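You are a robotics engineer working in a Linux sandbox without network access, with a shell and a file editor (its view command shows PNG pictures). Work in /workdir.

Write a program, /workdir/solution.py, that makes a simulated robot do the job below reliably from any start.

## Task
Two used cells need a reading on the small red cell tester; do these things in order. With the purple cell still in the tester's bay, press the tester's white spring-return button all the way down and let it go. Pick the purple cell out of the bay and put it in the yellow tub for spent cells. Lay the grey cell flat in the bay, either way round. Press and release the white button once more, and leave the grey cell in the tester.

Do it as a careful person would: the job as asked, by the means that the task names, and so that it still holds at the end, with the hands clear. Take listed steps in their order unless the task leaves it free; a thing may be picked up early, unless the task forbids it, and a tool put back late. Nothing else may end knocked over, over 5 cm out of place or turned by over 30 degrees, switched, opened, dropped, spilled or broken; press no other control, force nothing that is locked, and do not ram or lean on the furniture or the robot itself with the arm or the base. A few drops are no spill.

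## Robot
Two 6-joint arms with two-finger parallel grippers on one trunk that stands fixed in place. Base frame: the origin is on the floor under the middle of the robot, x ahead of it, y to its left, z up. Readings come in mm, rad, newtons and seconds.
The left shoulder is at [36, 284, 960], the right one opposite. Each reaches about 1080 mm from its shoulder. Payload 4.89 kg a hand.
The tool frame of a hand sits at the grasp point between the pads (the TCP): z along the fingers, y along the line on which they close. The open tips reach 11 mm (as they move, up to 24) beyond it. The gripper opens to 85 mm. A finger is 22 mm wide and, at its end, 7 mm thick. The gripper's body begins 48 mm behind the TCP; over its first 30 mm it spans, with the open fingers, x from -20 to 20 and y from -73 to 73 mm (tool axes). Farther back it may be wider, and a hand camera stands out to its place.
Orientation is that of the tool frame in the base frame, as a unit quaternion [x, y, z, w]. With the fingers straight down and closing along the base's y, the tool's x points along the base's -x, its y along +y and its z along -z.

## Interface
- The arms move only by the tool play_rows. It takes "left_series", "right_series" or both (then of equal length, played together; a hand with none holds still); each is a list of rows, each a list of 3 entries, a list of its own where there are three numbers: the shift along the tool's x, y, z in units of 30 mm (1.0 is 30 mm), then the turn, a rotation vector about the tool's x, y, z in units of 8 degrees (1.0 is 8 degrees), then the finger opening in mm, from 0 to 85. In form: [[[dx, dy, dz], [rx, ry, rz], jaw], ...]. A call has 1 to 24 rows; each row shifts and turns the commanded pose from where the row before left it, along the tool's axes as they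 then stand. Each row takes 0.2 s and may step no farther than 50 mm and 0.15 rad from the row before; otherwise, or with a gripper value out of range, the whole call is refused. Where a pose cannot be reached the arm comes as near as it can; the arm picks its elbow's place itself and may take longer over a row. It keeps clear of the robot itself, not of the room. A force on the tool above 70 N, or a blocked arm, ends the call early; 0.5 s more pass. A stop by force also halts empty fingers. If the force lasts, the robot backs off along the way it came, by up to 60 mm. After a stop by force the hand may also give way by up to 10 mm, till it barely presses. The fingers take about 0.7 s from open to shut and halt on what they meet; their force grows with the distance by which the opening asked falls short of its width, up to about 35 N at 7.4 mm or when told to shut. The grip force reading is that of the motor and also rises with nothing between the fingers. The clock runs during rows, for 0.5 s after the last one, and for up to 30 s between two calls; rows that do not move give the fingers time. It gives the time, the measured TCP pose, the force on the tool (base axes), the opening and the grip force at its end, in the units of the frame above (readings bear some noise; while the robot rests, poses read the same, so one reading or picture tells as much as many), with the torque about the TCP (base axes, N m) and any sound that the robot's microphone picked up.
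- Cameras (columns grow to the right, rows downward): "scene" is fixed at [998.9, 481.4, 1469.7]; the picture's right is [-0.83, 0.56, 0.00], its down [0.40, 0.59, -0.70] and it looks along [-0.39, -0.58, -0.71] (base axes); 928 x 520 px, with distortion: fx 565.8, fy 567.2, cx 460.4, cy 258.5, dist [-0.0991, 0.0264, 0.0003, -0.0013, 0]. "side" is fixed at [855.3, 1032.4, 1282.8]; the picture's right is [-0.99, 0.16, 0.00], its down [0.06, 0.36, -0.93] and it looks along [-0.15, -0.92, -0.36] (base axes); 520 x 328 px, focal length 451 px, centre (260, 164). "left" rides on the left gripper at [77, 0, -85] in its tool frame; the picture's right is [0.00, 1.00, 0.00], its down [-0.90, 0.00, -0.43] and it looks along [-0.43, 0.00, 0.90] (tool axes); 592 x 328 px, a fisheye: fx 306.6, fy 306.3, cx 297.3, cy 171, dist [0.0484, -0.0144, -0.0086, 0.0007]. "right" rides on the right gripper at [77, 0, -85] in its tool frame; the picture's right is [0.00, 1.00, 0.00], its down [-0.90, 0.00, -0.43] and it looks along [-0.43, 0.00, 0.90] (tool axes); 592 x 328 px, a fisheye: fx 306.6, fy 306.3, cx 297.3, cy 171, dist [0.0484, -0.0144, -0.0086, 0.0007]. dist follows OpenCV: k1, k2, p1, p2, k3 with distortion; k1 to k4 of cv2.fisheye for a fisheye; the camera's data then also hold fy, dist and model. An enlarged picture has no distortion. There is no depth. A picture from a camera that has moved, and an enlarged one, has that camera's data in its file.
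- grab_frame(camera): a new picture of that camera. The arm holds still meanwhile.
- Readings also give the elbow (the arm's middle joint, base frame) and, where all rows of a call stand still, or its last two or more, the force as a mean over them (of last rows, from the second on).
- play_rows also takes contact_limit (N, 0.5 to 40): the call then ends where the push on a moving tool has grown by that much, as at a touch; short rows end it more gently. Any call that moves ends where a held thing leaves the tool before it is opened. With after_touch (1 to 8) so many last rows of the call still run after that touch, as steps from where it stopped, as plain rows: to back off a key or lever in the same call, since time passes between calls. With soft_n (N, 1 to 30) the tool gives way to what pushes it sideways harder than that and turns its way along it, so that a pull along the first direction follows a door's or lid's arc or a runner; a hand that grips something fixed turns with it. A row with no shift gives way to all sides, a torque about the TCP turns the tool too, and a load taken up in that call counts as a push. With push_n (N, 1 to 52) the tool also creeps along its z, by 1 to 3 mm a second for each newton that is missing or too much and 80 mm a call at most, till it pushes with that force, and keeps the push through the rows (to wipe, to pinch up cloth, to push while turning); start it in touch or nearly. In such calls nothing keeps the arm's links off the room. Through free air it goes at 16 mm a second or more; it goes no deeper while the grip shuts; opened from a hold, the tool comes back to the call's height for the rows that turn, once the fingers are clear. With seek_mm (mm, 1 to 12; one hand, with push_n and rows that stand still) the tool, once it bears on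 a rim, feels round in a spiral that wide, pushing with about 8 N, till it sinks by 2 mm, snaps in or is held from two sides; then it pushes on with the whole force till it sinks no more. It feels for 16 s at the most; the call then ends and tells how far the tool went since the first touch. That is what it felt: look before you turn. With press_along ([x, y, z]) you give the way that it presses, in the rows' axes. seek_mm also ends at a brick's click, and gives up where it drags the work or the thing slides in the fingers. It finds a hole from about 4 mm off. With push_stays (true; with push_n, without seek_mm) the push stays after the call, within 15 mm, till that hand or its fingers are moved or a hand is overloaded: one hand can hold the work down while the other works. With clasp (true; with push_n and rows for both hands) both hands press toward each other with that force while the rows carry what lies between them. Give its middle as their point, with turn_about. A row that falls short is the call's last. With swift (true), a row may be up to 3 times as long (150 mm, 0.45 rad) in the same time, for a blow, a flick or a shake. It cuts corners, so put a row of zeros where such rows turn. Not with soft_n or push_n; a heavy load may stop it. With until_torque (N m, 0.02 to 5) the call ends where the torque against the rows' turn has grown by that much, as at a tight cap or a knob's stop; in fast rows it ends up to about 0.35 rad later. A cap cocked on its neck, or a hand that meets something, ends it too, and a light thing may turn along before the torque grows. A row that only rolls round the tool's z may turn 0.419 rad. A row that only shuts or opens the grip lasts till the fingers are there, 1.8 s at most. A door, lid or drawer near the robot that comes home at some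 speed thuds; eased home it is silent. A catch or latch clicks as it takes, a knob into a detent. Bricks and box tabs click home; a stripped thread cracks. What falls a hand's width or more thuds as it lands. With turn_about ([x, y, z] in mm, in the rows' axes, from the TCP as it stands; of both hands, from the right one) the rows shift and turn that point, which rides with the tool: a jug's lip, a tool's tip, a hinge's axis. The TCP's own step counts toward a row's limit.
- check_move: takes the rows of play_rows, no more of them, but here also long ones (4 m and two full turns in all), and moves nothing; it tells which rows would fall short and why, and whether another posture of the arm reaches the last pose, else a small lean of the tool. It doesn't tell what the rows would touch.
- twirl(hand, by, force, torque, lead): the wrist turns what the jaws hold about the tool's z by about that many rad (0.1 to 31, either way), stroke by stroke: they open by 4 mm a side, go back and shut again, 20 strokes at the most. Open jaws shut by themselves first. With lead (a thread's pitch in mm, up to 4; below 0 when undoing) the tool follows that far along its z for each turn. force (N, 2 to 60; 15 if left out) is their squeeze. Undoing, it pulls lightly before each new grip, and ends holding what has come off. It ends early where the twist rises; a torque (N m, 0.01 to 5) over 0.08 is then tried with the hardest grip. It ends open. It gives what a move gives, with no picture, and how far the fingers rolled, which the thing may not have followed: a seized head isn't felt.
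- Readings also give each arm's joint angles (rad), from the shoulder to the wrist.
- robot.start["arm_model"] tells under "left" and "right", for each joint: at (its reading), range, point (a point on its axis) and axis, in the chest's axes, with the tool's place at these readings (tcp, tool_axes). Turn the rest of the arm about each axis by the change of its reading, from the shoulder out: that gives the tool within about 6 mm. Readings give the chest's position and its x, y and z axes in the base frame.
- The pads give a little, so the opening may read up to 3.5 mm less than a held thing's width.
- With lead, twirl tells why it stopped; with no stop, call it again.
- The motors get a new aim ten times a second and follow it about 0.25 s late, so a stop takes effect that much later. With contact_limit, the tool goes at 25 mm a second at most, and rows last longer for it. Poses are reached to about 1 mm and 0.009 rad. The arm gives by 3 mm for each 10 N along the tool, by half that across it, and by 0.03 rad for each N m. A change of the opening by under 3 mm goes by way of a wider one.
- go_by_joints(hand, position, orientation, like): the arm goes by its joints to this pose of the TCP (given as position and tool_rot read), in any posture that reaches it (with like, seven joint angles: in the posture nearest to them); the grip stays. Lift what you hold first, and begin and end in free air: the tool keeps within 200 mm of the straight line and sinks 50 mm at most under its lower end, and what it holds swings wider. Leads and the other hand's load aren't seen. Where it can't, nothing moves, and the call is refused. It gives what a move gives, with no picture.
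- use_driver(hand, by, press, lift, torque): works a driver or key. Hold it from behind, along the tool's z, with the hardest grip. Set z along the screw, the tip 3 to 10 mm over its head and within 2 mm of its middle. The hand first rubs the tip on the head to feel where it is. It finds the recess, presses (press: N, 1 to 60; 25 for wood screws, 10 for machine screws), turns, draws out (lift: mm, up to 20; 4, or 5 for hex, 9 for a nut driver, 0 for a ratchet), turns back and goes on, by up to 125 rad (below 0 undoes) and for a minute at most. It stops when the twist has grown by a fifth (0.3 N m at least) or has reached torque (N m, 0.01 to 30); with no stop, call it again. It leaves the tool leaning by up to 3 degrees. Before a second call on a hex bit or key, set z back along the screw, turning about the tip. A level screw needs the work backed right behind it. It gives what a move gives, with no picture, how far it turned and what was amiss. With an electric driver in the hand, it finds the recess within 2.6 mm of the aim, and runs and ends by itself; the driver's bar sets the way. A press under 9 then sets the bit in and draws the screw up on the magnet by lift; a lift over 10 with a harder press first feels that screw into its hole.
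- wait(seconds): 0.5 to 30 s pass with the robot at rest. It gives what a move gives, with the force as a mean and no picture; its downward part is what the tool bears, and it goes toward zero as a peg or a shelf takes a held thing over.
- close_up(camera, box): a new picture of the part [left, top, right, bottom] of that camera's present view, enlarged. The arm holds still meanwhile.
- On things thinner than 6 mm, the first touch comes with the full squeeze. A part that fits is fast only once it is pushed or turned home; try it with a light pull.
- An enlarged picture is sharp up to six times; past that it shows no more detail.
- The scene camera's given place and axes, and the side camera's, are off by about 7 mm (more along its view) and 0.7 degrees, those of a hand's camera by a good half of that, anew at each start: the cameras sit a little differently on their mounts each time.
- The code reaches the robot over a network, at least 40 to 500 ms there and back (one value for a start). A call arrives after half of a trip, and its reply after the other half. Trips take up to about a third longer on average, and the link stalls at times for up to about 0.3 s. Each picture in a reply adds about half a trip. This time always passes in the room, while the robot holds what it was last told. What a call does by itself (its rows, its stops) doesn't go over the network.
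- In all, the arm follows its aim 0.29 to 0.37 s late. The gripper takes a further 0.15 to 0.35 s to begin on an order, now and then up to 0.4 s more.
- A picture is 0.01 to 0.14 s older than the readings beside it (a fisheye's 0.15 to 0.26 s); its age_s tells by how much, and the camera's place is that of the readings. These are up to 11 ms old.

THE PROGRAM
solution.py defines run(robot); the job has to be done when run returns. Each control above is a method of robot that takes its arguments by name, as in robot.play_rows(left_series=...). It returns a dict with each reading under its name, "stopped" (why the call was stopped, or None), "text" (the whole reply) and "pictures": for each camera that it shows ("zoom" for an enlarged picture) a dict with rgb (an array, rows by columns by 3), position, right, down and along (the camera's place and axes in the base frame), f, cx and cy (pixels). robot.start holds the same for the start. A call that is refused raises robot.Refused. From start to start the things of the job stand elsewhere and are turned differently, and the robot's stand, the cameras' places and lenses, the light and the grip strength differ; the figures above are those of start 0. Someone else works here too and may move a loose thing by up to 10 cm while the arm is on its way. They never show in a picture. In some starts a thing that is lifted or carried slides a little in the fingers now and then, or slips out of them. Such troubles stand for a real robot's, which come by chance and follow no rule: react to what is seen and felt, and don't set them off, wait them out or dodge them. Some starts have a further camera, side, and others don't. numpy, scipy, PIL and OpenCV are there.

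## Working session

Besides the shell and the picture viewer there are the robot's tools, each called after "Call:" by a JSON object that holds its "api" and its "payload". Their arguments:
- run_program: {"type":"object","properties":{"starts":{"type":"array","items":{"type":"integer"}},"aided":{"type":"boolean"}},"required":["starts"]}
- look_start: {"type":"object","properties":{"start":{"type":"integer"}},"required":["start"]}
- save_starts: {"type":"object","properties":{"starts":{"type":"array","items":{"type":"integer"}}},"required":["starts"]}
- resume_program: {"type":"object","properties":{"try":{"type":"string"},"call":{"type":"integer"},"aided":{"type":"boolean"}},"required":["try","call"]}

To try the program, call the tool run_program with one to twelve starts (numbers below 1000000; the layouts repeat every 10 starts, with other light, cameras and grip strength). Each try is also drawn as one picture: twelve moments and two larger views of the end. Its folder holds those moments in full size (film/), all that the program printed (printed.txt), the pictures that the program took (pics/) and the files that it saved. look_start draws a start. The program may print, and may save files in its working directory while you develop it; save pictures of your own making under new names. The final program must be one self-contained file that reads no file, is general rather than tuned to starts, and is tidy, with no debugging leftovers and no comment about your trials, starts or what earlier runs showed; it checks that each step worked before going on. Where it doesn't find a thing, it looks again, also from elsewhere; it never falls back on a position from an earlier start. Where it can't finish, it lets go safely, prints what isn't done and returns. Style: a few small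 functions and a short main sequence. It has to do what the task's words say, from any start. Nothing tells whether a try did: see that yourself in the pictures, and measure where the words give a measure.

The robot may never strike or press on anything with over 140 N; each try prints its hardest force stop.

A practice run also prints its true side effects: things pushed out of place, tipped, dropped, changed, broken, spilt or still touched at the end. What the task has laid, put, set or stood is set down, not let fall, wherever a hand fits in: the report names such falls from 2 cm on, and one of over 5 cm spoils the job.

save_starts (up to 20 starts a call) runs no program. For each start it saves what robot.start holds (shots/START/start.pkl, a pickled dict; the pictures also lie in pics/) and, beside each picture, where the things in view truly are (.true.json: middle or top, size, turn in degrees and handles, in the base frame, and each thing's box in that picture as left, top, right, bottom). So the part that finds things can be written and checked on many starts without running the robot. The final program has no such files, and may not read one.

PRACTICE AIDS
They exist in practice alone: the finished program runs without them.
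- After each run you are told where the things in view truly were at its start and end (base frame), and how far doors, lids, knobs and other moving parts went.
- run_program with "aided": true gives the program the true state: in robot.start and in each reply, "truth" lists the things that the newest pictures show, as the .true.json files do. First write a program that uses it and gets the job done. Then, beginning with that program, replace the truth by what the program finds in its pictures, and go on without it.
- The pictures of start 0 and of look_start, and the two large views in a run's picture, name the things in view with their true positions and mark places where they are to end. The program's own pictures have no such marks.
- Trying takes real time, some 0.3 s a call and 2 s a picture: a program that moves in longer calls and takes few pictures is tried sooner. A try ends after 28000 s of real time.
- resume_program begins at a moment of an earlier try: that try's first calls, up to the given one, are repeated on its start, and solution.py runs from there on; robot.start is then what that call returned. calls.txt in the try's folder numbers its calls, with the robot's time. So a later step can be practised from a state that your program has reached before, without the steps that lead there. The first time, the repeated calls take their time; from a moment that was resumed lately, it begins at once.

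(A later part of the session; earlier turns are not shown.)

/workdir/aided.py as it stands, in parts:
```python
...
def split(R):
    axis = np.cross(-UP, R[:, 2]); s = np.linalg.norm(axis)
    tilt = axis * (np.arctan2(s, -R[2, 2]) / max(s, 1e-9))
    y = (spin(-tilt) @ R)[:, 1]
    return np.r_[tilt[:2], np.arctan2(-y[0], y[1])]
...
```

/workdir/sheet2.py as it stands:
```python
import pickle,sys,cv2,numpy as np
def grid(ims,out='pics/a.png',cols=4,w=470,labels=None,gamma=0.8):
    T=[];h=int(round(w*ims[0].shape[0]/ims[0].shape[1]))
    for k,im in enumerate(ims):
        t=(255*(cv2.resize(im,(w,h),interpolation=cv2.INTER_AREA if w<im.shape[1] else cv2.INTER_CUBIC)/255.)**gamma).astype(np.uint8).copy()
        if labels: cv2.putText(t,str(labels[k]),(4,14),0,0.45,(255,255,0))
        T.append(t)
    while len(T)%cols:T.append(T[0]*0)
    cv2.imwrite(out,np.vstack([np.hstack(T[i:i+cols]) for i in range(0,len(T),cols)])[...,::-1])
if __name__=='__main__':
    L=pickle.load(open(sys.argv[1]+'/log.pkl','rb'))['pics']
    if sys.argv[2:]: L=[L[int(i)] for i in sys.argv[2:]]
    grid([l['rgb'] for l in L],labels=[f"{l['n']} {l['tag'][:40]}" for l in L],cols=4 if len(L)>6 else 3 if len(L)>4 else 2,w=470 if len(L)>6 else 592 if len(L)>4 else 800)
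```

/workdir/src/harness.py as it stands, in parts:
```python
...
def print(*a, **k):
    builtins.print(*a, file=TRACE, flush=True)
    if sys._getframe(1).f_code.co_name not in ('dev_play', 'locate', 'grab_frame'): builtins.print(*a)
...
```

Call:
{"api": "run_program", "payload": {"starts": [120,121,122,123,124,125,126,127,128,129,130,131], "aided": false}}

```text
start 120: the program ran to its end; ended at 365 s after 124 calls; force stops 0; side effects: none; picture: runs/027_start120/film.png
truly, at the start (base frame, mm): cell tester test button middle [863.0, -67.0, 773.0], slid to -0.0 (shut 0.0, open 2.0); used purple alkaline cell middle [912.0, -50.0, 776.0], turned -90.0 degrees; spent cell tub top [784.0, 186.0, 752.0], turned 108.0 degrees; used grey alkaline cell middle [832.0, -333.0, 757.0], turned 126.0 degrees; cell tester bay top [912.0, -50.0, 762.0], turned -90.0 degrees; spent cell tub middle [784.0, 186.0, 775.0], turned 108.0 degrees; spent alkaline cell middle [793.0, 189.0, 759.0], turned 108.0 degrees; spent alkaline cell middle [808.0, 194.0, 759.0], turned 108.0 degrees
truly, at the end (base frame, mm): cell tester test button middle [860.0, -67.0, 773.0], slid to -0.0 (shut 0.0, open 2.0); used purple alkaline cell middle [775.0, 184.0, 767.0], turned -162.0 degrees; spent cell tub top [784.0, 186.0, 752.0], turned 108.0 degrees; used grey alkaline cell middle [909.0, -50.0, 769.0], turned -180.0 degrees; cell tester bay top [909.0, -50.0, 762.0], turned -90.0 degrees
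truly, parts that move: cell tester test button slides from 0 (shut) to 2 (open) mm: -0 at the start, -0 to 2.3 on the way, -0 at the end; contact leaf slides from 0 (shut) to 3 (open) mm: -0 at the start, -0 to 2 on the way, 0.9 at the end; speed knob turns from 0 (shut) to 270 (open) degrees: 0 at the start, 0 to 0 on the way, 0 at the end; fan rig shaft turns from 0 (shut) to 360 (open) degrees: 0 at the start, 0 to 0 on the way, 0 at the end; fan rig switch slides from 0 (shut) to 8 (open) mm: 0 at the start, 0 to 0 on the way, 0 at the end; parts scale tare button slides from 0 (shut) to 2 (open) mm: -0 at the start, -0 to -0 on the way, -0 at the end; dimmer knob turns from 0 (shut) to 270 (open) degrees: 0 at the start, 0 to 0 on the way, 0 at the end; top pedestal drawer slides from 0 (shut) to 455 (open) mm: 0 at the start, 0 to 0 on the way, 0 at the end
Done.

start 121: the program ran to its end; ended at 373 s after 125 calls; force stops 0; side effects: none; picture: runs/027_start121/film.png
truly, at the start (base frame, mm): cell tester test button middle [863.0, -67.0, 773.0], slid to -0.0 (shut 0.0, open 2.0); used purple alkaline cell middle [912.0, -50.0, 776.0], turned -90.0 degrees; spent cell tub top [922.0, 250.0, 752.0], turned -95.0 degrees; used grey alkaline cell middle [926.0, -378.0, 757.0], turned -30.0 degrees; cell tester bay top [912.0, -50.0, 762.0], turned -90.0 degrees
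truly, at the end (base frame, mm): cell tester test button middle [863.0, -67.0, 773.0], slid to -0.0 (shut 0.0, open 2.0); used purple alkaline cell middle [927.0, 248.0, 769.0], turned -6.0 degrees; spent cell tub top [922.0, 250.0, 752.0], turned -95.0 degrees; used grey alkaline cell middle [912.0, -50.0, 769.0], turned 0.0 degrees; cell tester bay top [912.0, -50.0, 762.0], turned -90.0 degrees
truly, parts that move: cell tester test button slides from 0 (shut) to 2 (open) mm: -0 at the start, -0 to 2.3 on the way, -0 at the end; contact leaf slides from 0 (shut) to 3 (open) mm: -0 at the start, -0 to 1.7 on the way, 0.9 at the end; speed knob turns from 0 (shut) to 270 (open) degrees: 0 at the start, 0 to 0 on the way, 0 at the end; fan rig shaft turns from 0 (shut) to 360 (open) degrees: 0 at the start, 0 to 0 on the way, 0 at the end; fan rig switch slides from 0 (shut) to 8 (open) mm: 0 at the start, 0 to 0 on the way, 0 at the end; dimmer knob turns from 0 (shut) to 270 (open) degrees: 0 at the start, 0 to 0 on the way, 0 at the end; remote right key slides from 0 (shut) to 0 (open) mm: -0 at the start, -0 to -0 on the way, -0 at the end; remote three key slides from 0 (shut) to 0 (open) mm: -0 at the start, -0 to -0 on the way, -0 at the end
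Done.

start 122: the program ran to its end; ended at 411 s after 145 calls; force stops 0; side effects: none; picture: runs/027_start122/film.png
truly, at the start (base frame, mm): cell tester test button middle [863.0, -67.0, 773.0], slid to -0.0 (shut 0.0, open 2.0); used purple alkaline cell middle [912.0, -50.0, 776.0], turned -90.0 degrees; spent cell tub top [779.0, -67.0, 752.0], turned -167.0 degrees; used grey alkaline cell middle [917.0, -236.0, 757.0], turned 111.0 degrees; cell tester bay top [912.0, -50.0, 762.0], turned -90.0 degrees; spent alkaline cell middle [774.0, -43.0, 759.0], turned -167.0 degrees; spent cell tub middle [779.0, -67.0, 775.0], turned -167.0 degrees; spent alkaline cell middle [777.0, -58.0, 759.0], turned -167.0 degrees; cell tester middle [900.0, -50.0, 763.0], turned -90.0 degrees
truly, at the end (base frame, mm): cell tester test button middle [861.0, -67.0, 773.0], slid to -0.0 (shut 0.0, open 2.0); used purple alkaline cell middle [786.0, -94.0, 759.0], turned 13.0 degrees; spent cell tub top [779.0, -67.0, 752.0], turned -167.0 degrees; used grey alkaline cell middle [911.0, -50.0, 769.0], turned 180.0 degrees; cell tester bay top [910.0, -50.0, 762.0], turned -90.0 degrees
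truly, parts that move: cell tester test button slides from 0 (shut) to 2 (open) mm: -0 at the start, -0 to 2.3 on the way, -0 at the end; speed knob turns from 0 (shut) to 270 (open) degrees: 0 at the start, 0 to 0 on the way, 0 at the end; fan rig shaft turns from 0 (shut) to 360 (open) degrees: 0 at the start, 0 to 0 on the way, 0 at the end; fan rig switch slides from 0 (shut) to 8 (open) mm: 0 at the start, 0 to 0 on the way, 0 at the end; contact leaf slides from 0 (shut) to 3 (open) mm: -0 at the start, -0 to 2 on the way, 0.9 at the end; parts scale tare button slides from 0 (shut) to 2 (open) mm: -0 at the start, -0 to -0 on the way, -0 at the end; dimmer knob turns from 0 (shut) to 270 (open) degrees: 0 at the start, 0 to 0 on the way, 0 at the end
Setback: the cell slipped out of the fingers
Done.

start 123: the program ran to its end; ended at 414 s after 143 calls; force stops 0; side effects: none; picture: runs/027_start123/film.png
truly, at the start (base frame, mm): cell tester test button middle [913.0, -17.0, 773.0], slid to -0.0 (shut 0.0, open 2.0); used purple alkaline cell middle [962.0, 0.0, 776.0], turned -90.0 degrees; spent cell tub top [805.0, 203.0, 752.0], turned -103.0 degrees; used grey alkaline cell middle [829.0, -83.0, 757.0], turned -21.0 degrees; cell tester bay top [962.0, 0.0, 762.0], turned -90.0 degrees; spent alkaline cell middle [781.0, 208.0, 759.0], turned -103.0 degrees; spent cell tub middle [805.0, 203.0, 775.0], turned -103.0 degrees; spent alkaline cell middle [796.0, 205.0, 759.0], turned -103.0 degrees
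truly, at the end (base frame, mm): cell tester test button middle [911.0, -17.0, 773.0], slid to -0.0 (shut 0.0, open 2.0); used purple alkaline cell middle [822.0, 200.0, 759.0], turned -102.0 degrees; spent cell tub top [805.0, 203.0, 752.0], turned -103.0 degrees; used grey alkaline cell middle [960.0, 0.0, 769.0], turned 0.0 degrees; cell tester bay top [960.0, 0.0, 762.0], turned -90.0 degrees
truly, parts that move: cell tester test button slides from 0 (shut) to 2 (open) mm: -0 at the start, -0 to 2.4 on the way, -0 at the end; speed knob turns from 0 (shut) to 270 (open) degrees: 0 at the start, 0 to 0 on the way, 0 at the end; fan rig shaft turns from 0 (shut) to 360 (open) degrees: 0 at the start, 0 to 0 on the way, 0 at the end; fan rig switch slides from 0 (shut) to 8 (open) mm: 0 at the start, 0 to 0 on the way, 0 at the end; contact leaf slides from 0 (shut) to 3 (open) mm: -0 at the start, -0 to 2 on the way, 0.9 at the end; dimmer knob turns from 0 (shut) to 270 (open) degrees: 0 at the start, 0 to 0 on the way, 0 at the end
Setback: the grey cell is no longer where it was
Done.

start 124: the program ran to its end; ended at 397 s after 140 calls; force stops 0; side effects: none; picture: runs/027_start124/film.png
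truly, at the start (base frame, mm): cell tester test button middle [913.0, -17.0, 773.0], slid to -0.0 (shut 0.0, open 2.0); used purple alkaline cell middle [962.0, 0.0, 776.0], turned -90.0 degrees; spent cell tub top [904.0, 363.0, 752.0], turned 129.0 degrees; used grey alkaline cell middle [1009.0, -180.0, 757.0], turned 28.0 degrees; cell tester bay top [962.0, 0.0, 762.0], turned -90.0 degrees; spent cell tub middle [904.0, 363.0, 775.0], turned 129.0 degrees
truly, at the end (base frame, mm): cell tester test button middle [912.0, -17.0, 773.0], slid to -0.0 (shut 0.0, open 2.0); used purple alkaline cell middle [897.0, 357.0, 767.0], turned 38.0 degrees; spent cell tub top [904.0, 363.0, 752.0], turned 129.0 degrees; used grey alkaline cell middle [961.0, 0.0, 769.0], turned 0.0 degrees; cell tester bay top [961.0, 0.0, 762.0], turned -90.0 degrees
truly, parts that move: cell tester test button slides from 0 (shut) to 2 (open) mm: -0 at the start, -0 to 2.3 on the way, -0 at the end; contact leaf slides from 0 (shut) to 3 (open) mm: -0 at the start, -0 to 1.9 on the way, 0.9 at the end; speed knob turns from 0 (shut) to 270 (open) degrees: 0 at the start, 0 to 0 on the way, 0 at the end; fan rig shaft turns from 0 (shut) to 360 (open) degrees: 0 at the start, 0 to 0 on the way, 0 at the end; fan rig switch slides from 0 (shut) to 8 (open) mm: 0 at the start, 0 to 0 on the way, 0 at the end; dimmer knob turns from 0 (shut) to 270 (open) degrees: 0 at the start, 0 to 0 on the way, 0 at the end; test button slides from 0 (shut) to 2 (open) mm: -0 at the start, -0 to -0 on the way, -0 at the end; top pedestal drawer slides from 0 (shut) to 455 (open) mm: 0 at the start, 0 to 0 on the way, 0 at the end
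Setback: the grey cell is no longer where it was
Done.

start 125: the program ran to its end; ended at 398 s after 143 calls; force stops 0; side effects: none; picture: runs/027_start125/film.png
truly, at the start (base frame, mm): cell tester test button middle [913.0, -17.0, 773.0], slid to -0.0 (shut 0.0, open 2.0); used purple alkaline cell middle [962.0, 0.0, 776.0], turned -90.0 degrees; spent cell tub top [797.0, 115.0, 752.0], turned -113.0 degrees; used grey alkaline cell middle [996.0, -306.0, 757.0], turned -29.0 degrees; cell tester bay top [962.0, 0.0, 762.0], turned -90.0 degrees; spent alkaline cell middle [774.0, 125.0, 759.0], turned -113.0 degrees; spent cell tub middle [797.0, 115.0, 775.0], turned -113.0 degrees; spent alkaline cell middle [789.0, 118.0, 759.0], turned -113.0 degrees
truly, at the end (base frame, mm): cell tester test button middle [912.0, -18.0, 773.0], slid to -0.0 (shut 0.0, open 2.0); used purple alkaline cell middle [801.0, 112.0, 769.0], turned -19.0 degrees; spent cell tub top [797.0, 115.0, 752.0], turned -113.0 degrees; used grey alkaline cell middle [961.0, -1.0, 769.0], turned 0.0 degrees; cell tester bay top [961.0, 0.0, 762.0], turned -90.0 degrees
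truly, parts that move: cell tester test button slides from 0 (shut) to 2 (open) mm: -0 at the start, -0 to 2.2 on the way, -0 at the end; speed knob turns from 0 (shut) to 270 (open) degrees: 0 at the start, 0 to 0 on the way, 0 at the end; fan rig shaft turns from 0 (shut) to 360 (open) degrees: 0 at the start, 0 to 0 on the way, 0 at the end; dimmer knob turns from 0 (shut) to 270 (open) degrees: 0 at the start, 0 to 0 on the way, 0 at the end; fan rig switch slides from 0 (shut) to 8 (open) mm: 0 at the start, 0 to 0 on the way, 0 at the end; contact leaf slides from 0 (shut) to 3 (open) mm: -0 at the start, -0 to 2 on the way, 0.9 at the end; top pedestal drawer slides from 0 (shut) to 455 (open) mm: 0 at the start, 0 to 0 on the way, 0 at the end; parts scale tare button slides from 0 (shut) to 2 (open) mm: -0 at the start, -0 to -0 on the way, -0 at the end
Setback: the cell slipped out of the fingers
Done.

start 126: the program ran to its end; ended at 347 s after 122 calls; force stops 0; side effects: none; picture: runs/027_start126/film.png
truly, at the start (base frame, mm): cell tester test button middle [863.0, 33.0, 773.0], slid to -0.0 (shut 0.0, open 2.0); used purple alkaline cell middle [912.0, 50.0, 776.0], turned -90.0 degrees; spent cell tub top [818.0, 426.0, 752.0], turned 34.0 degrees; used grey alkaline cell middle [769.0, -37.0, 757.0], turned 21.0 degrees; cell tester bay top [912.0, 50.0, 762.0], turned -90.0 degrees; spent cell tub middle [818.0, 426.0, 775.0], turned 34.0 degrees; spent alkaline cell middle [823.0, 418.0, 759.0], turned 34.0 degrees; spent alkaline cell middle [832.0, 405.0, 759.0], turned 34.0 degrees
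truly, at the end (base frame, mm): cell tester test button middle [862.0, 33.0, 773.0], slid to -0.0 (shut 0.0, open 2.0); used purple alkaline cell middle [811.0, 445.0, 759.0], turned 34.0 degrees; spent cell tub top [818.0, 426.0, 752.0], turned 34.0 degrees; used grey alkaline cell middle [911.0, 50.0, 769.0], turned 0.0 degrees; cell tester bay top [911.0, 50.0, 762.0], turned -90.0 degrees; spent cell tub middle [818.0, 426.0, 775.0], turned 34.0 degrees; spent alkaline cell middle [823.0, 418.0, 759.0], turned 33.0 degrees; spent alkaline cell middle [832.0, 405.0, 759.0], turned 33.0 degrees
truly, parts that move: cell tester test button slides from 0 (shut) to 2 (open) mm: -0 at the start, -0 to 2.2 on the way, -0 at the end; speed knob turns from 0 (shut) to 270 (open) degrees: 0 at the start, 0 to 0 on the way, 0 at the end; fan rig shaft turns from 0 (shut) to 360 (open) degrees: 0 at the start, 0 to 0 on the way, 0 at the end; fan rig switch slides from 0 (shut) to 8 (open) mm: 0 at the start, 0 to 0 on the way, 0 at the end; dimmer knob turns from 0 (shut) to 270 (open) degrees: 0 at the start, 0 to 0 on the way, 0 at the end; test button slides from 0 (shut) to 2 (open) mm: -0 at the start, -0 to -0 on the way, -0 at the end; contact leaf slides from 0 (shut) to 3 (open) mm: -0 at the start, -0 to 2 on the way, 0.9 at the end; top pedestal drawer slides from 0 (shut) to 455 (open) mm: 0 at the start, 0 to 0 on the way, 0 at the end
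Done.

start 127: the program ran to its end; ended at 403 s after 142 calls; force stops 0; side effects: none; picture: runs/027_start127/film.png
truly, at the start (base frame, mm): cell tester test button middle [913.0, 33.0, 773.0], slid to -0.0 (shut 0.0, open 2.0); used purple alkaline cell middle [962.0, 50.0, 776.0], turned -90.0 degrees; spent cell tub top [918.0, 274.0, 752.0], turned -161.0 degrees; used grey alkaline cell middle [835.0, -155.0, 757.0], turned -74.0 degrees; cell tester bay top [962.0, 50.0, 762.0], turned -90.0 degrees
truly, at the end (base frame, mm): cell tester test button middle [912.0, 33.0, 773.0], slid to -0.0 (shut 0.0, open 2.0); used purple alkaline cell middle [925.0, 260.0, 759.0], turned 17.0 degrees; spent cell tub top [918.0, 274.0, 752.0], turned -161.0 degrees; used grey alkaline cell middle [962.0, 50.0, 769.0], turned 0.0 degrees; cell tester bay top [961.0, 50.0, 762.0], turned -90.0 degrees
truly, parts that move: cell tester test button slides from 0 (shut) to 2 (open) mm: -0 at the start, -0 to 2.2 on the way, -0 at the end; contact leaf slides from 0 (shut) to 3 (open) mm: -0 at the start, -0 to 2 on the way, 0.9 at the end; speed knob turns from 0 (shut) to 270 (open) degrees: 0 at the start, 0 to 0 on the way, 0 at the end; fan rig switch slides from 0 (shut) to 8 (open) mm: 0 at the start, 0 to 0 on the way, 0 at the end; fan rig shaft turns from 0 (shut) to 360 (open) degrees: 0 at the start, 0 to 0 on the way, 0 at the end; parts scale tare button slides from 0 (shut) to 2 (open) mm: -0 at the start, -0 to -0 on the way, -0 at the end; top pedestal drawer slides from 0 (shut) to 455 (open) mm: 0 at the start, 0 to 0 on the way, 0 at the end; dimmer knob turns from 0 (shut) to 270 (open) degrees: 0 at the start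, 0 to 0 on the way, 0 at the end
Setback: the grey cell is no longer where it was
Done.

start 128: the program ran to its end; ended at 378 s after 122 calls; force stops 0; side effects: none; picture: runs/027_start128/film.png
truly, at the start (base frame, mm): cell tester test button middle [913.0, -17.0, 773.0], slid to -0.0 (shut 0.0, open 2.0); used purple alkaline cell middle [962.0, 0.0, 776.0], turned -90.0 degrees; spent cell tub top [993.0, 367.0, 753.0], turned -61.0 degrees; used grey alkaline cell middle [832.0, -253.0, 757.0], turned 138.0 degrees; cell tester bay top [962.0, 0.0, 762.0], turned -90.0 degrees; contact leaf middle [937.0, 0.0, 770.0], slid to -0.0 (shut 0.0, open 3.0); cell tester middle [950.0, 0.0, 763.0], turned -90.0 degrees
truly, at the end (base frame, mm): cell tester test button middle [912.0, -17.0, 773.0], slid to -0.0 (shut 0.0, open 2.0); used purple alkaline cell middle [998.0, 372.0, 769.0], turned 26.0 degrees; spent cell tub top [993.0, 367.0, 753.0], turned -61.0 degrees; used grey alkaline cell middle [961.0, 0.0, 769.0], turned 180.0 degrees; cell tester bay top [961.0, 0.0, 762.0], turned -90.0 degrees
truly, parts that move: cell tester test button slides from 0 (shut) to 2 (open) mm: -0 at the start, -0 to 2.3 on the way, -0 at the end; contact leaf slides from 0 (shut) to 3 (open) mm: -0 at the start, -0 to 2 on the way, 0.9 at the end; speed knob turns from 0 (shut) to 270 (open) degrees: 0 at the start, 0 to 0 on the way, 0 at the end; fan rig shaft turns from 0 (shut) to 360 (open) degrees: 0 at the start, 0 to 0 on the way, 0 at the end; fan rig switch slides from 0 (shut) to 8 (open) mm: 0 at the start, 0 to 0 on the way, 0 at the end; dimmer knob turns from 0 (shut) to 270 (open) degrees: 0 at the start,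 0 to 0 on the way, 0 at the end; test button slides from 0 (shut) to 2 (open) mm: -0 at the start, -0 to -0 on the way, -0 at the end; top pedestal drawer slides from 0 (shut) to 455 (open) mm: 0 at the start, 0 to 0 on the way, 0 at the end
Done.

start 129: the program ran to its end; ended at 356 s after 123 calls; force stops 0; side effects: none; picture: runs/027_start129/film.png
truly, at the start (base frame, mm): cell tester test button middle [863.0, -17.0, 773.0], slid to -0.0 (shut 0.0, open 2.0); used purple alkaline cell middle [912.0, 0.0, 776.0], turned -90.0 degrees; spent cell tub top [903.0, 230.0, 752.0], turned -3.0 degrees; used grey alkaline cell middle [982.0, -323.0, 757.0], turned -19.0 degrees; cell tester bay top [912.0, 0.0, 762.0], turned -90.0 degrees
truly, at the end (base frame, mm): cell tester test button middle [862.0, -17.0, 773.0], slid to -0.0 (shut 0.0, open 2.0); used purple alkaline cell middle [907.0, 243.0, 759.0], turned -1.0 degrees; spent cell tub top [903.0, 230.0, 752.0], turned -3.0 degrees; used grey alkaline cell middle [911.0, 0.0, 769.0], turned 0.0 degrees; cell tester bay top [911.0, 0.0, 762.0], turned -90.0 degrees
truly, parts that move: cell tester test button slides from 0 (shut) to 2 (open) mm: -0 at the start, -0 to 2.3 on the way, -0 at the end; speed knob turns from 0 (shut) to 270 (open) degrees: 0 at the start, 0 to 0 on the way, 0 at the end; fan rig shaft turns from 0 (shut) to 360 (open) degrees: 0 at the start, 0 to 0 on the way, 0 at the end; fan rig switch slides from 0 (shut) to 8 (open) mm: 0 at the start, 0 to 0 on the way, 0 at the end; contact leaf slides from 0 (shut) to 3 (open) mm: -0 at the start, -0 to 1.9 on the way, 0.9 at the end; remote right key slides from 0 (shut) to 0 (open) mm: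 -0 at the start, -0 to -0 on the way, -0 at the end; parts scale tare button slides from 0 (shut) to 2 (open) mm: -0 at the start, -0 to -0 on the way, -0 at the end; dimmer knob turns from 0 (shut) to 270 (open) degrees: 0 at the start, 0 to 0 on the way, 0 at the end
Done.

start 130: the program ran to its end; ended at 383 s after 123 calls; force stops 0; side effects: none; picture: runs/027_start130/film.png
truly, at the start (base frame, mm): cell tester test button middle [863.0, -67.0, 773.0], slid to -0.0 (shut 0.0, open 2.0); used purple alkaline cell middle [912.0, -50.0, 776.0], turned -90.0 degrees; spent cell tub top [784.0, 186.0, 752.0], turned 108.0 degrees; used grey alkaline cell middle [832.0, -333.0, 757.0], turned 126.0 degrees; cell tester bay top [912.0, -50.0, 762.0], turned -90.0 degrees; spent cell tub middle [784.0, 186.0, 775.0], turned 108.0 degrees; spent alkaline cell middle [793.0, 189.0, 759.0], turned 108.0 degrees; spent alkaline cell middle [808.0, 194.0, 759.0], turned 108.0 degrees
truly, at the end (base frame, mm): cell tester test button middle [862.0, -67.0, 773.0], slid to -0.0 (shut 0.0, open 2.0); used purple alkaline cell middle [775.0, 184.0, 767.0], turned -163.0 degrees; spent cell tub top [784.0, 186.0, 752.0], turned 108.0 degrees; used grey alkaline cell middle [912.0, -51.0, 769.0], turned -180.0 degrees; cell tester bay top [911.0, -50.0, 762.0], turned -90.0 degrees
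truly, parts that move: cell tester test button slides from 0 (shut) to 2 (open) mm: -0 at the start, -0 to 2.3 on the way, -0 at the end; speed knob turns from 0 (shut) to 270 (open) degrees: 0 at the start, 0 to 0 on the way, 0 at the end; fan rig shaft turns from 0 (shut) to 360 (open) degrees: 0 at the start, 0 to 0 on the way, 0 at the end; fan rig switch slides from 0 (shut) to 8 (open) mm: 0 at the start, 0 to 0 on the way, 0 at the end; contact leaf slides from 0 (shut) to 3 (open) mm: -0 at the start, -0 to 2 on the way, 0.9 at the end; remote six key slides from 0 (shut) to 0 (open) mm: -0 at the start, -0 to -0 on the way, -0 at the end; remote nine key slides from 0 (shut) to 0 (open) mm: -0 at the start, -0 to -0 on the way, -0 at the end; parts scale tare button slides from 0 (shut) to 2 (open) mm: -0 at the start, -0 to -0 on the way, -0 at the end
Done.

start 131: the program ran to its end; ended at 356 s after 127 calls; force stops 0; side effects: none; picture: runs/027_start131/film.png
truly, at the start (base frame, mm): cell tester test button middle [863.0, -67.0, 773.0], slid to -0.0 (shut 0.0, open 2.0); used purple alkaline cell middle [912.0, -50.0, 776.0], turned -90.0 degrees; spent cell tub top [922.0, 250.0, 752.0], turned -95.0 degrees; used grey alkaline cell middle [926.0, -378.0, 757.0], turned -30.0 degrees; cell tester bay top [912.0, -50.0, 762.0], turned -90.0 degrees; spent alkaline cell middle [897.0, 252.0, 759.0], turned -95.0 degrees; spent cell tub middle [922.0, 250.0, 775.0], turned -95.0 degrees; spent alkaline cell middle [913.0, 251.0, 759.0], turned -95.0 degrees
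truly, at the end (base frame, mm): cell tester test button middle [862.0, -67.0, 773.0], slid to -0.0 (shut 0.0, open 2.0); used purple alkaline cell middle [931.0, 248.0, 767.0], turned -5.0 degrees; spent cell tub top [922.0, 250.0, 752.0], turned -95.0 degrees; used grey alkaline cell middle [911.0, -50.0, 769.0], turned 0.0 degrees; cell tester bay top [911.0, -50.0, 762.0], turned -90.0 degrees
truly, parts that move: cell tester test button slides from 0 (shut) to 2 (open) mm: -0 at the start, -0 to 2.3 on the way, -0 at the end; speed knob turns from 0 (shut) to 270 (open) degrees: 0 at the start, 0 to 0 on the way, 0 at the end; fan rig shaft turns from 0 (shut) to 360 (open) degrees: 0 at the start, 0 to 0 on the way, 0 at the end; fan rig switch slides from 0 (shut) to 8 (open) mm: 0 at the start, 0 to 0 on the way, 0 at the end; dimmer knob turns from 0 (shut) to 270 (open) degrees: 0 at the start, 0 to 0 on the way, 0 at the end; contact leaf slides from 0 (shut) to 3 (open) mm: -0 at the start, -0 to 1.9 on the way, 0.9 at the end; remote right key slides from 0 (shut) to 0 (open) mm: -0 at the start, -0 to -0 on the way, -0 at the end; remote up key slides from 0 (shut) to 0 (open) mm: -0 at the start, -0 to -0 on the way, -0 at the end
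Done.
```

```bash
cd /workdir; python3 - <<'E'
import cv2,glob
from sheet2 import grid
rd=lambda f:cv2.imread(f)[...,::-1]
ims=[];lab=[]
for s in range(120,132):
    fs=sorted(glob.glob(f'runs/027_start{s}/pics/*.png')); ims.append(rd(fs[-3])[20:260,130:470]); lab.append(f'{s} {fs[-3][-13:]}')
grid(ims,out='pics/a.png',labels=lab,cols=4,w=400)
ims=[];lab=[]
for s in (122,125,123,124,127):
    fs=[f for f in sorted(glob.glob(f'runs/027_start{s}/pics/*.png')) if '/000_' not in f]
    print(s,len(fs),[f.split('/')[-1][:5] for f in fs])
E
```

```text
122 44 ['009_r', '012_r', '015_r', '019_r', '026_r', '029_r', '032_r', '036_r', '039_r', '042_r', '046_r', '049_r', '051_r', '056_r', '064_r', '067_r', '069_r', '073_r', '076_r', '078_r', '083_r', '092_r', '098_r', '100_r', '102_r', '106_r', '108_r', '111_r', '114_r', '117_r', '119_r', '122_r', '130_r', '145_r', '148_r', '150_r', '154_r', '159_r', '162_r', '164_r', '167_r', '170_r', '172_r', '175_r']
125 44 ['006_l', '009_l', '012_l', '016_l', '023_l', '026_l', '029_l', '033_l', '036_l', '039_l', '043_l', '046_l', '048_l', '053_l', '061_l', '064_l', '066_l', '070_l', '073_l', '075_l', '080_l', '088_l', '094_l', '097_l', '099_l', '104_r', '107_r', '109_r', '113_r', '115_r', '118_r', '121_r', '129_r', '143_r', '145_r', '148_r', '151_r', '157_r', '159_r', '161_r', '165_r', '167_r', '169_r', '173_r']
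123 44 ['007_l', '010_l', '013_l', '017_l', '028_r', '031_r', '034_r', '038_r', '041_r', '044_r', '048_r', '051_r', '053_r', '058_r', '067_r', '073_r', '076_r', '078_r', '082_r', '084_r', '087_r', '091_r', '093_r', '096_r', '099_r', '103_r', '105_r', '107_r', '111_r', '113_r', '116_r', '119_r', '127_r', '142_r', '145_r', '147_r', '150_r', '156_r', '158_r', '161_r', '164_r', '166_r', '169_r', '172_r']
124 44 ['007_l', '010_l', '013_l', '017_l', '024_l', '027_l', '030_l', '034_l', '037_l', '040_l', '044_l', '047_l', '049_l', '054_l', '064_l', '071_l', '074_l', '076_l', '081_r', '084_r', '086_r', '090_r', '092_r', '095_r', '098_r', '102_r', '104_r', '107_r', '110_r', '113_r', '115_r', '119_r', '127_r', '139_r', '142_r', '144_r', '147_r', '153_r', '155_r', '158_r', '161_r', '163_r', '166_r', '169_r']
127 44 ['006_l', '009_l', '012_l', '016_l', '023_l', '026_l', '029_l', '033_l', '036_l', '039_l', '043_l', '046_l', '048_l', '053_l', '062_l', '069_l', '071_l', '074_l', '078_l', '080_l', '083_l', '087_l', '089_l', '092_l', '097_l', '100_l', '102_l', '105_l', '108_l', '111_l', '113_l', '118_l', '126_l', '142_l', '144_l', '147_l', '150_l', '156_l', '158_l', '160_l', '164_l', '166_l', '168_l', '172_l']
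```

View /workdir/pics/a.png

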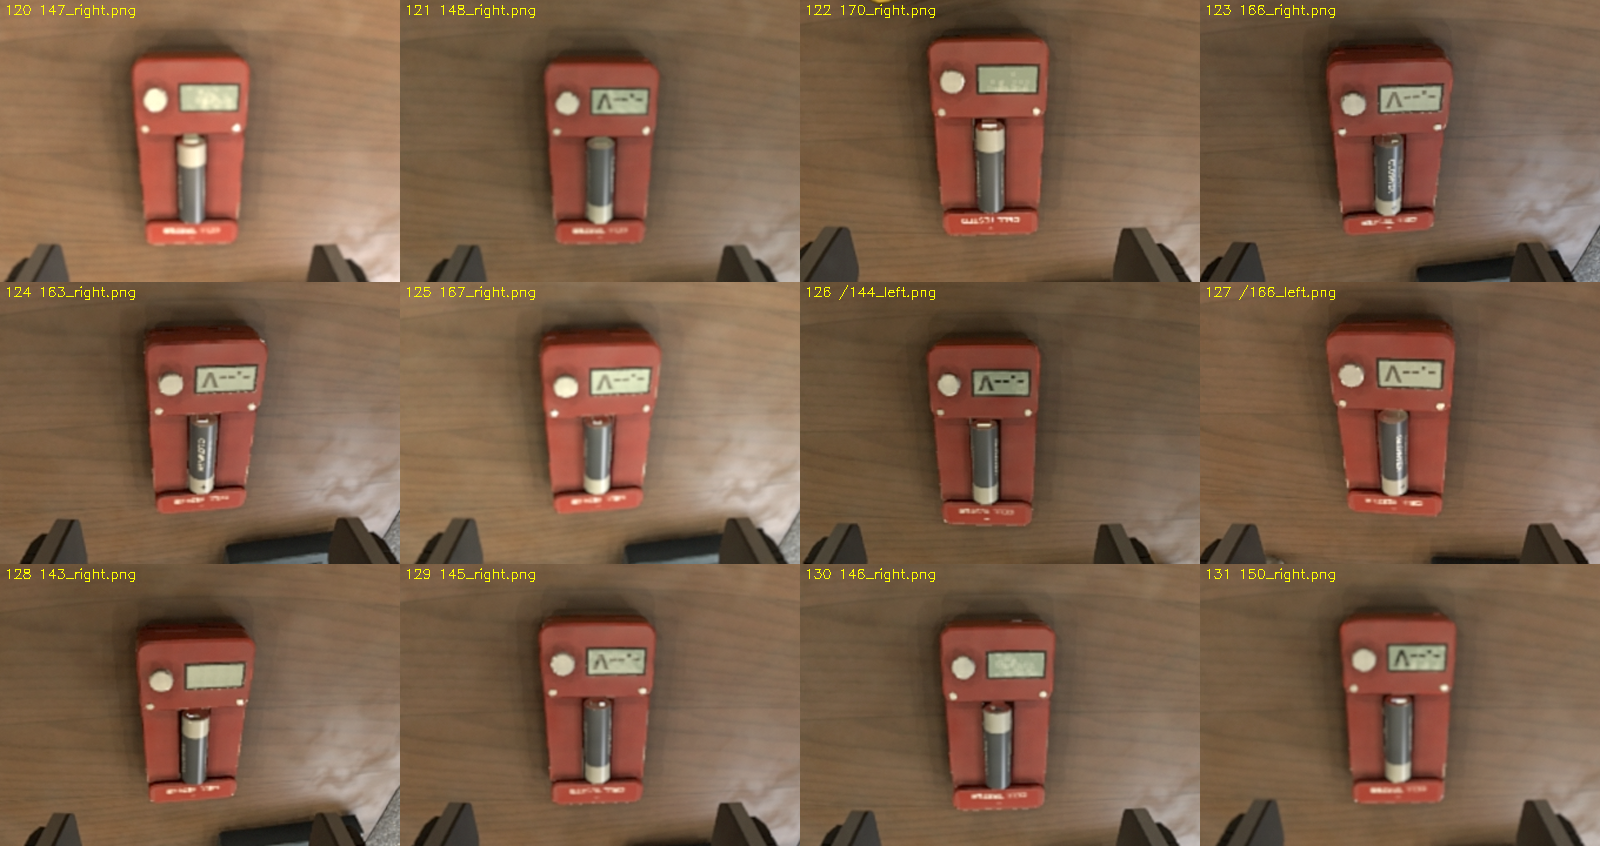

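```bash
cd /workdir; python3 - <<'E'
import cv2,glob
from sheet2 import grid
rd=lambda f:cv2.imread(f)[...,::-1]
ims=[];lab=[]
for s,ns in ((122,('056','067','076','083')),(125,('053','064','073','080')),(123,('093','099','113','119')),(124,('092','098','113','119')),(127,('089','097','111','118'))):
    for n in ns:
        f=glob.glob(f'runs/027_start{s}/pics/{n}_*.png')[0]; ims.append(rd(f)); lab.append(f'{s} {n}')
grid(ims,out='pics/a.png',labels=lab,cols=4,w=450)
E
cmp solution.py final_v2.py && cmp solution.py runs/027_start120/solution.py && echo same; grep -c "" solution.py; grep -n "open(\|truth\|pickle\|import" solution.py
```

```text
same
716
5:import itertools
7:import cv2
8:import numpy as np
9:from scipy.spatial.transform import Rotation
```

View /workdir/pics/a.png

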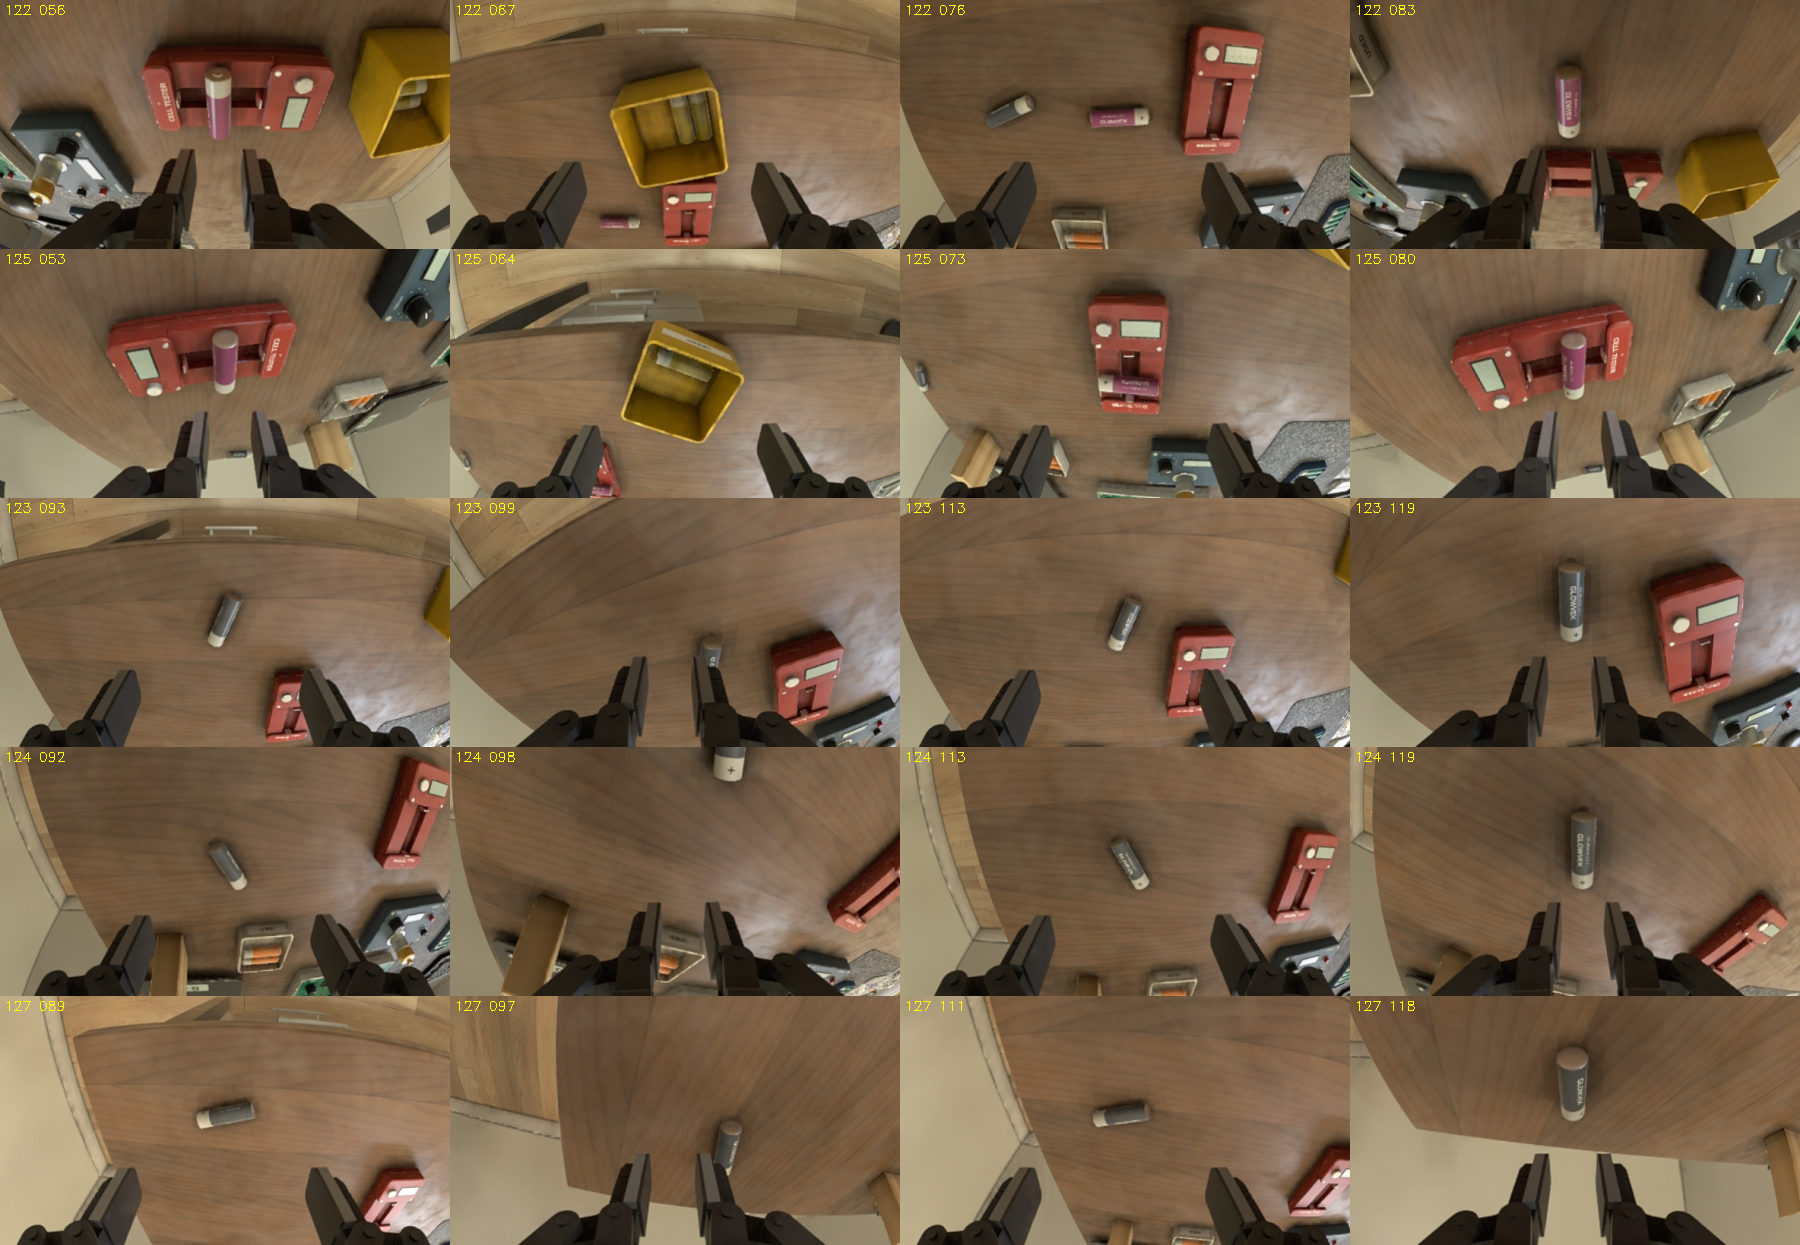

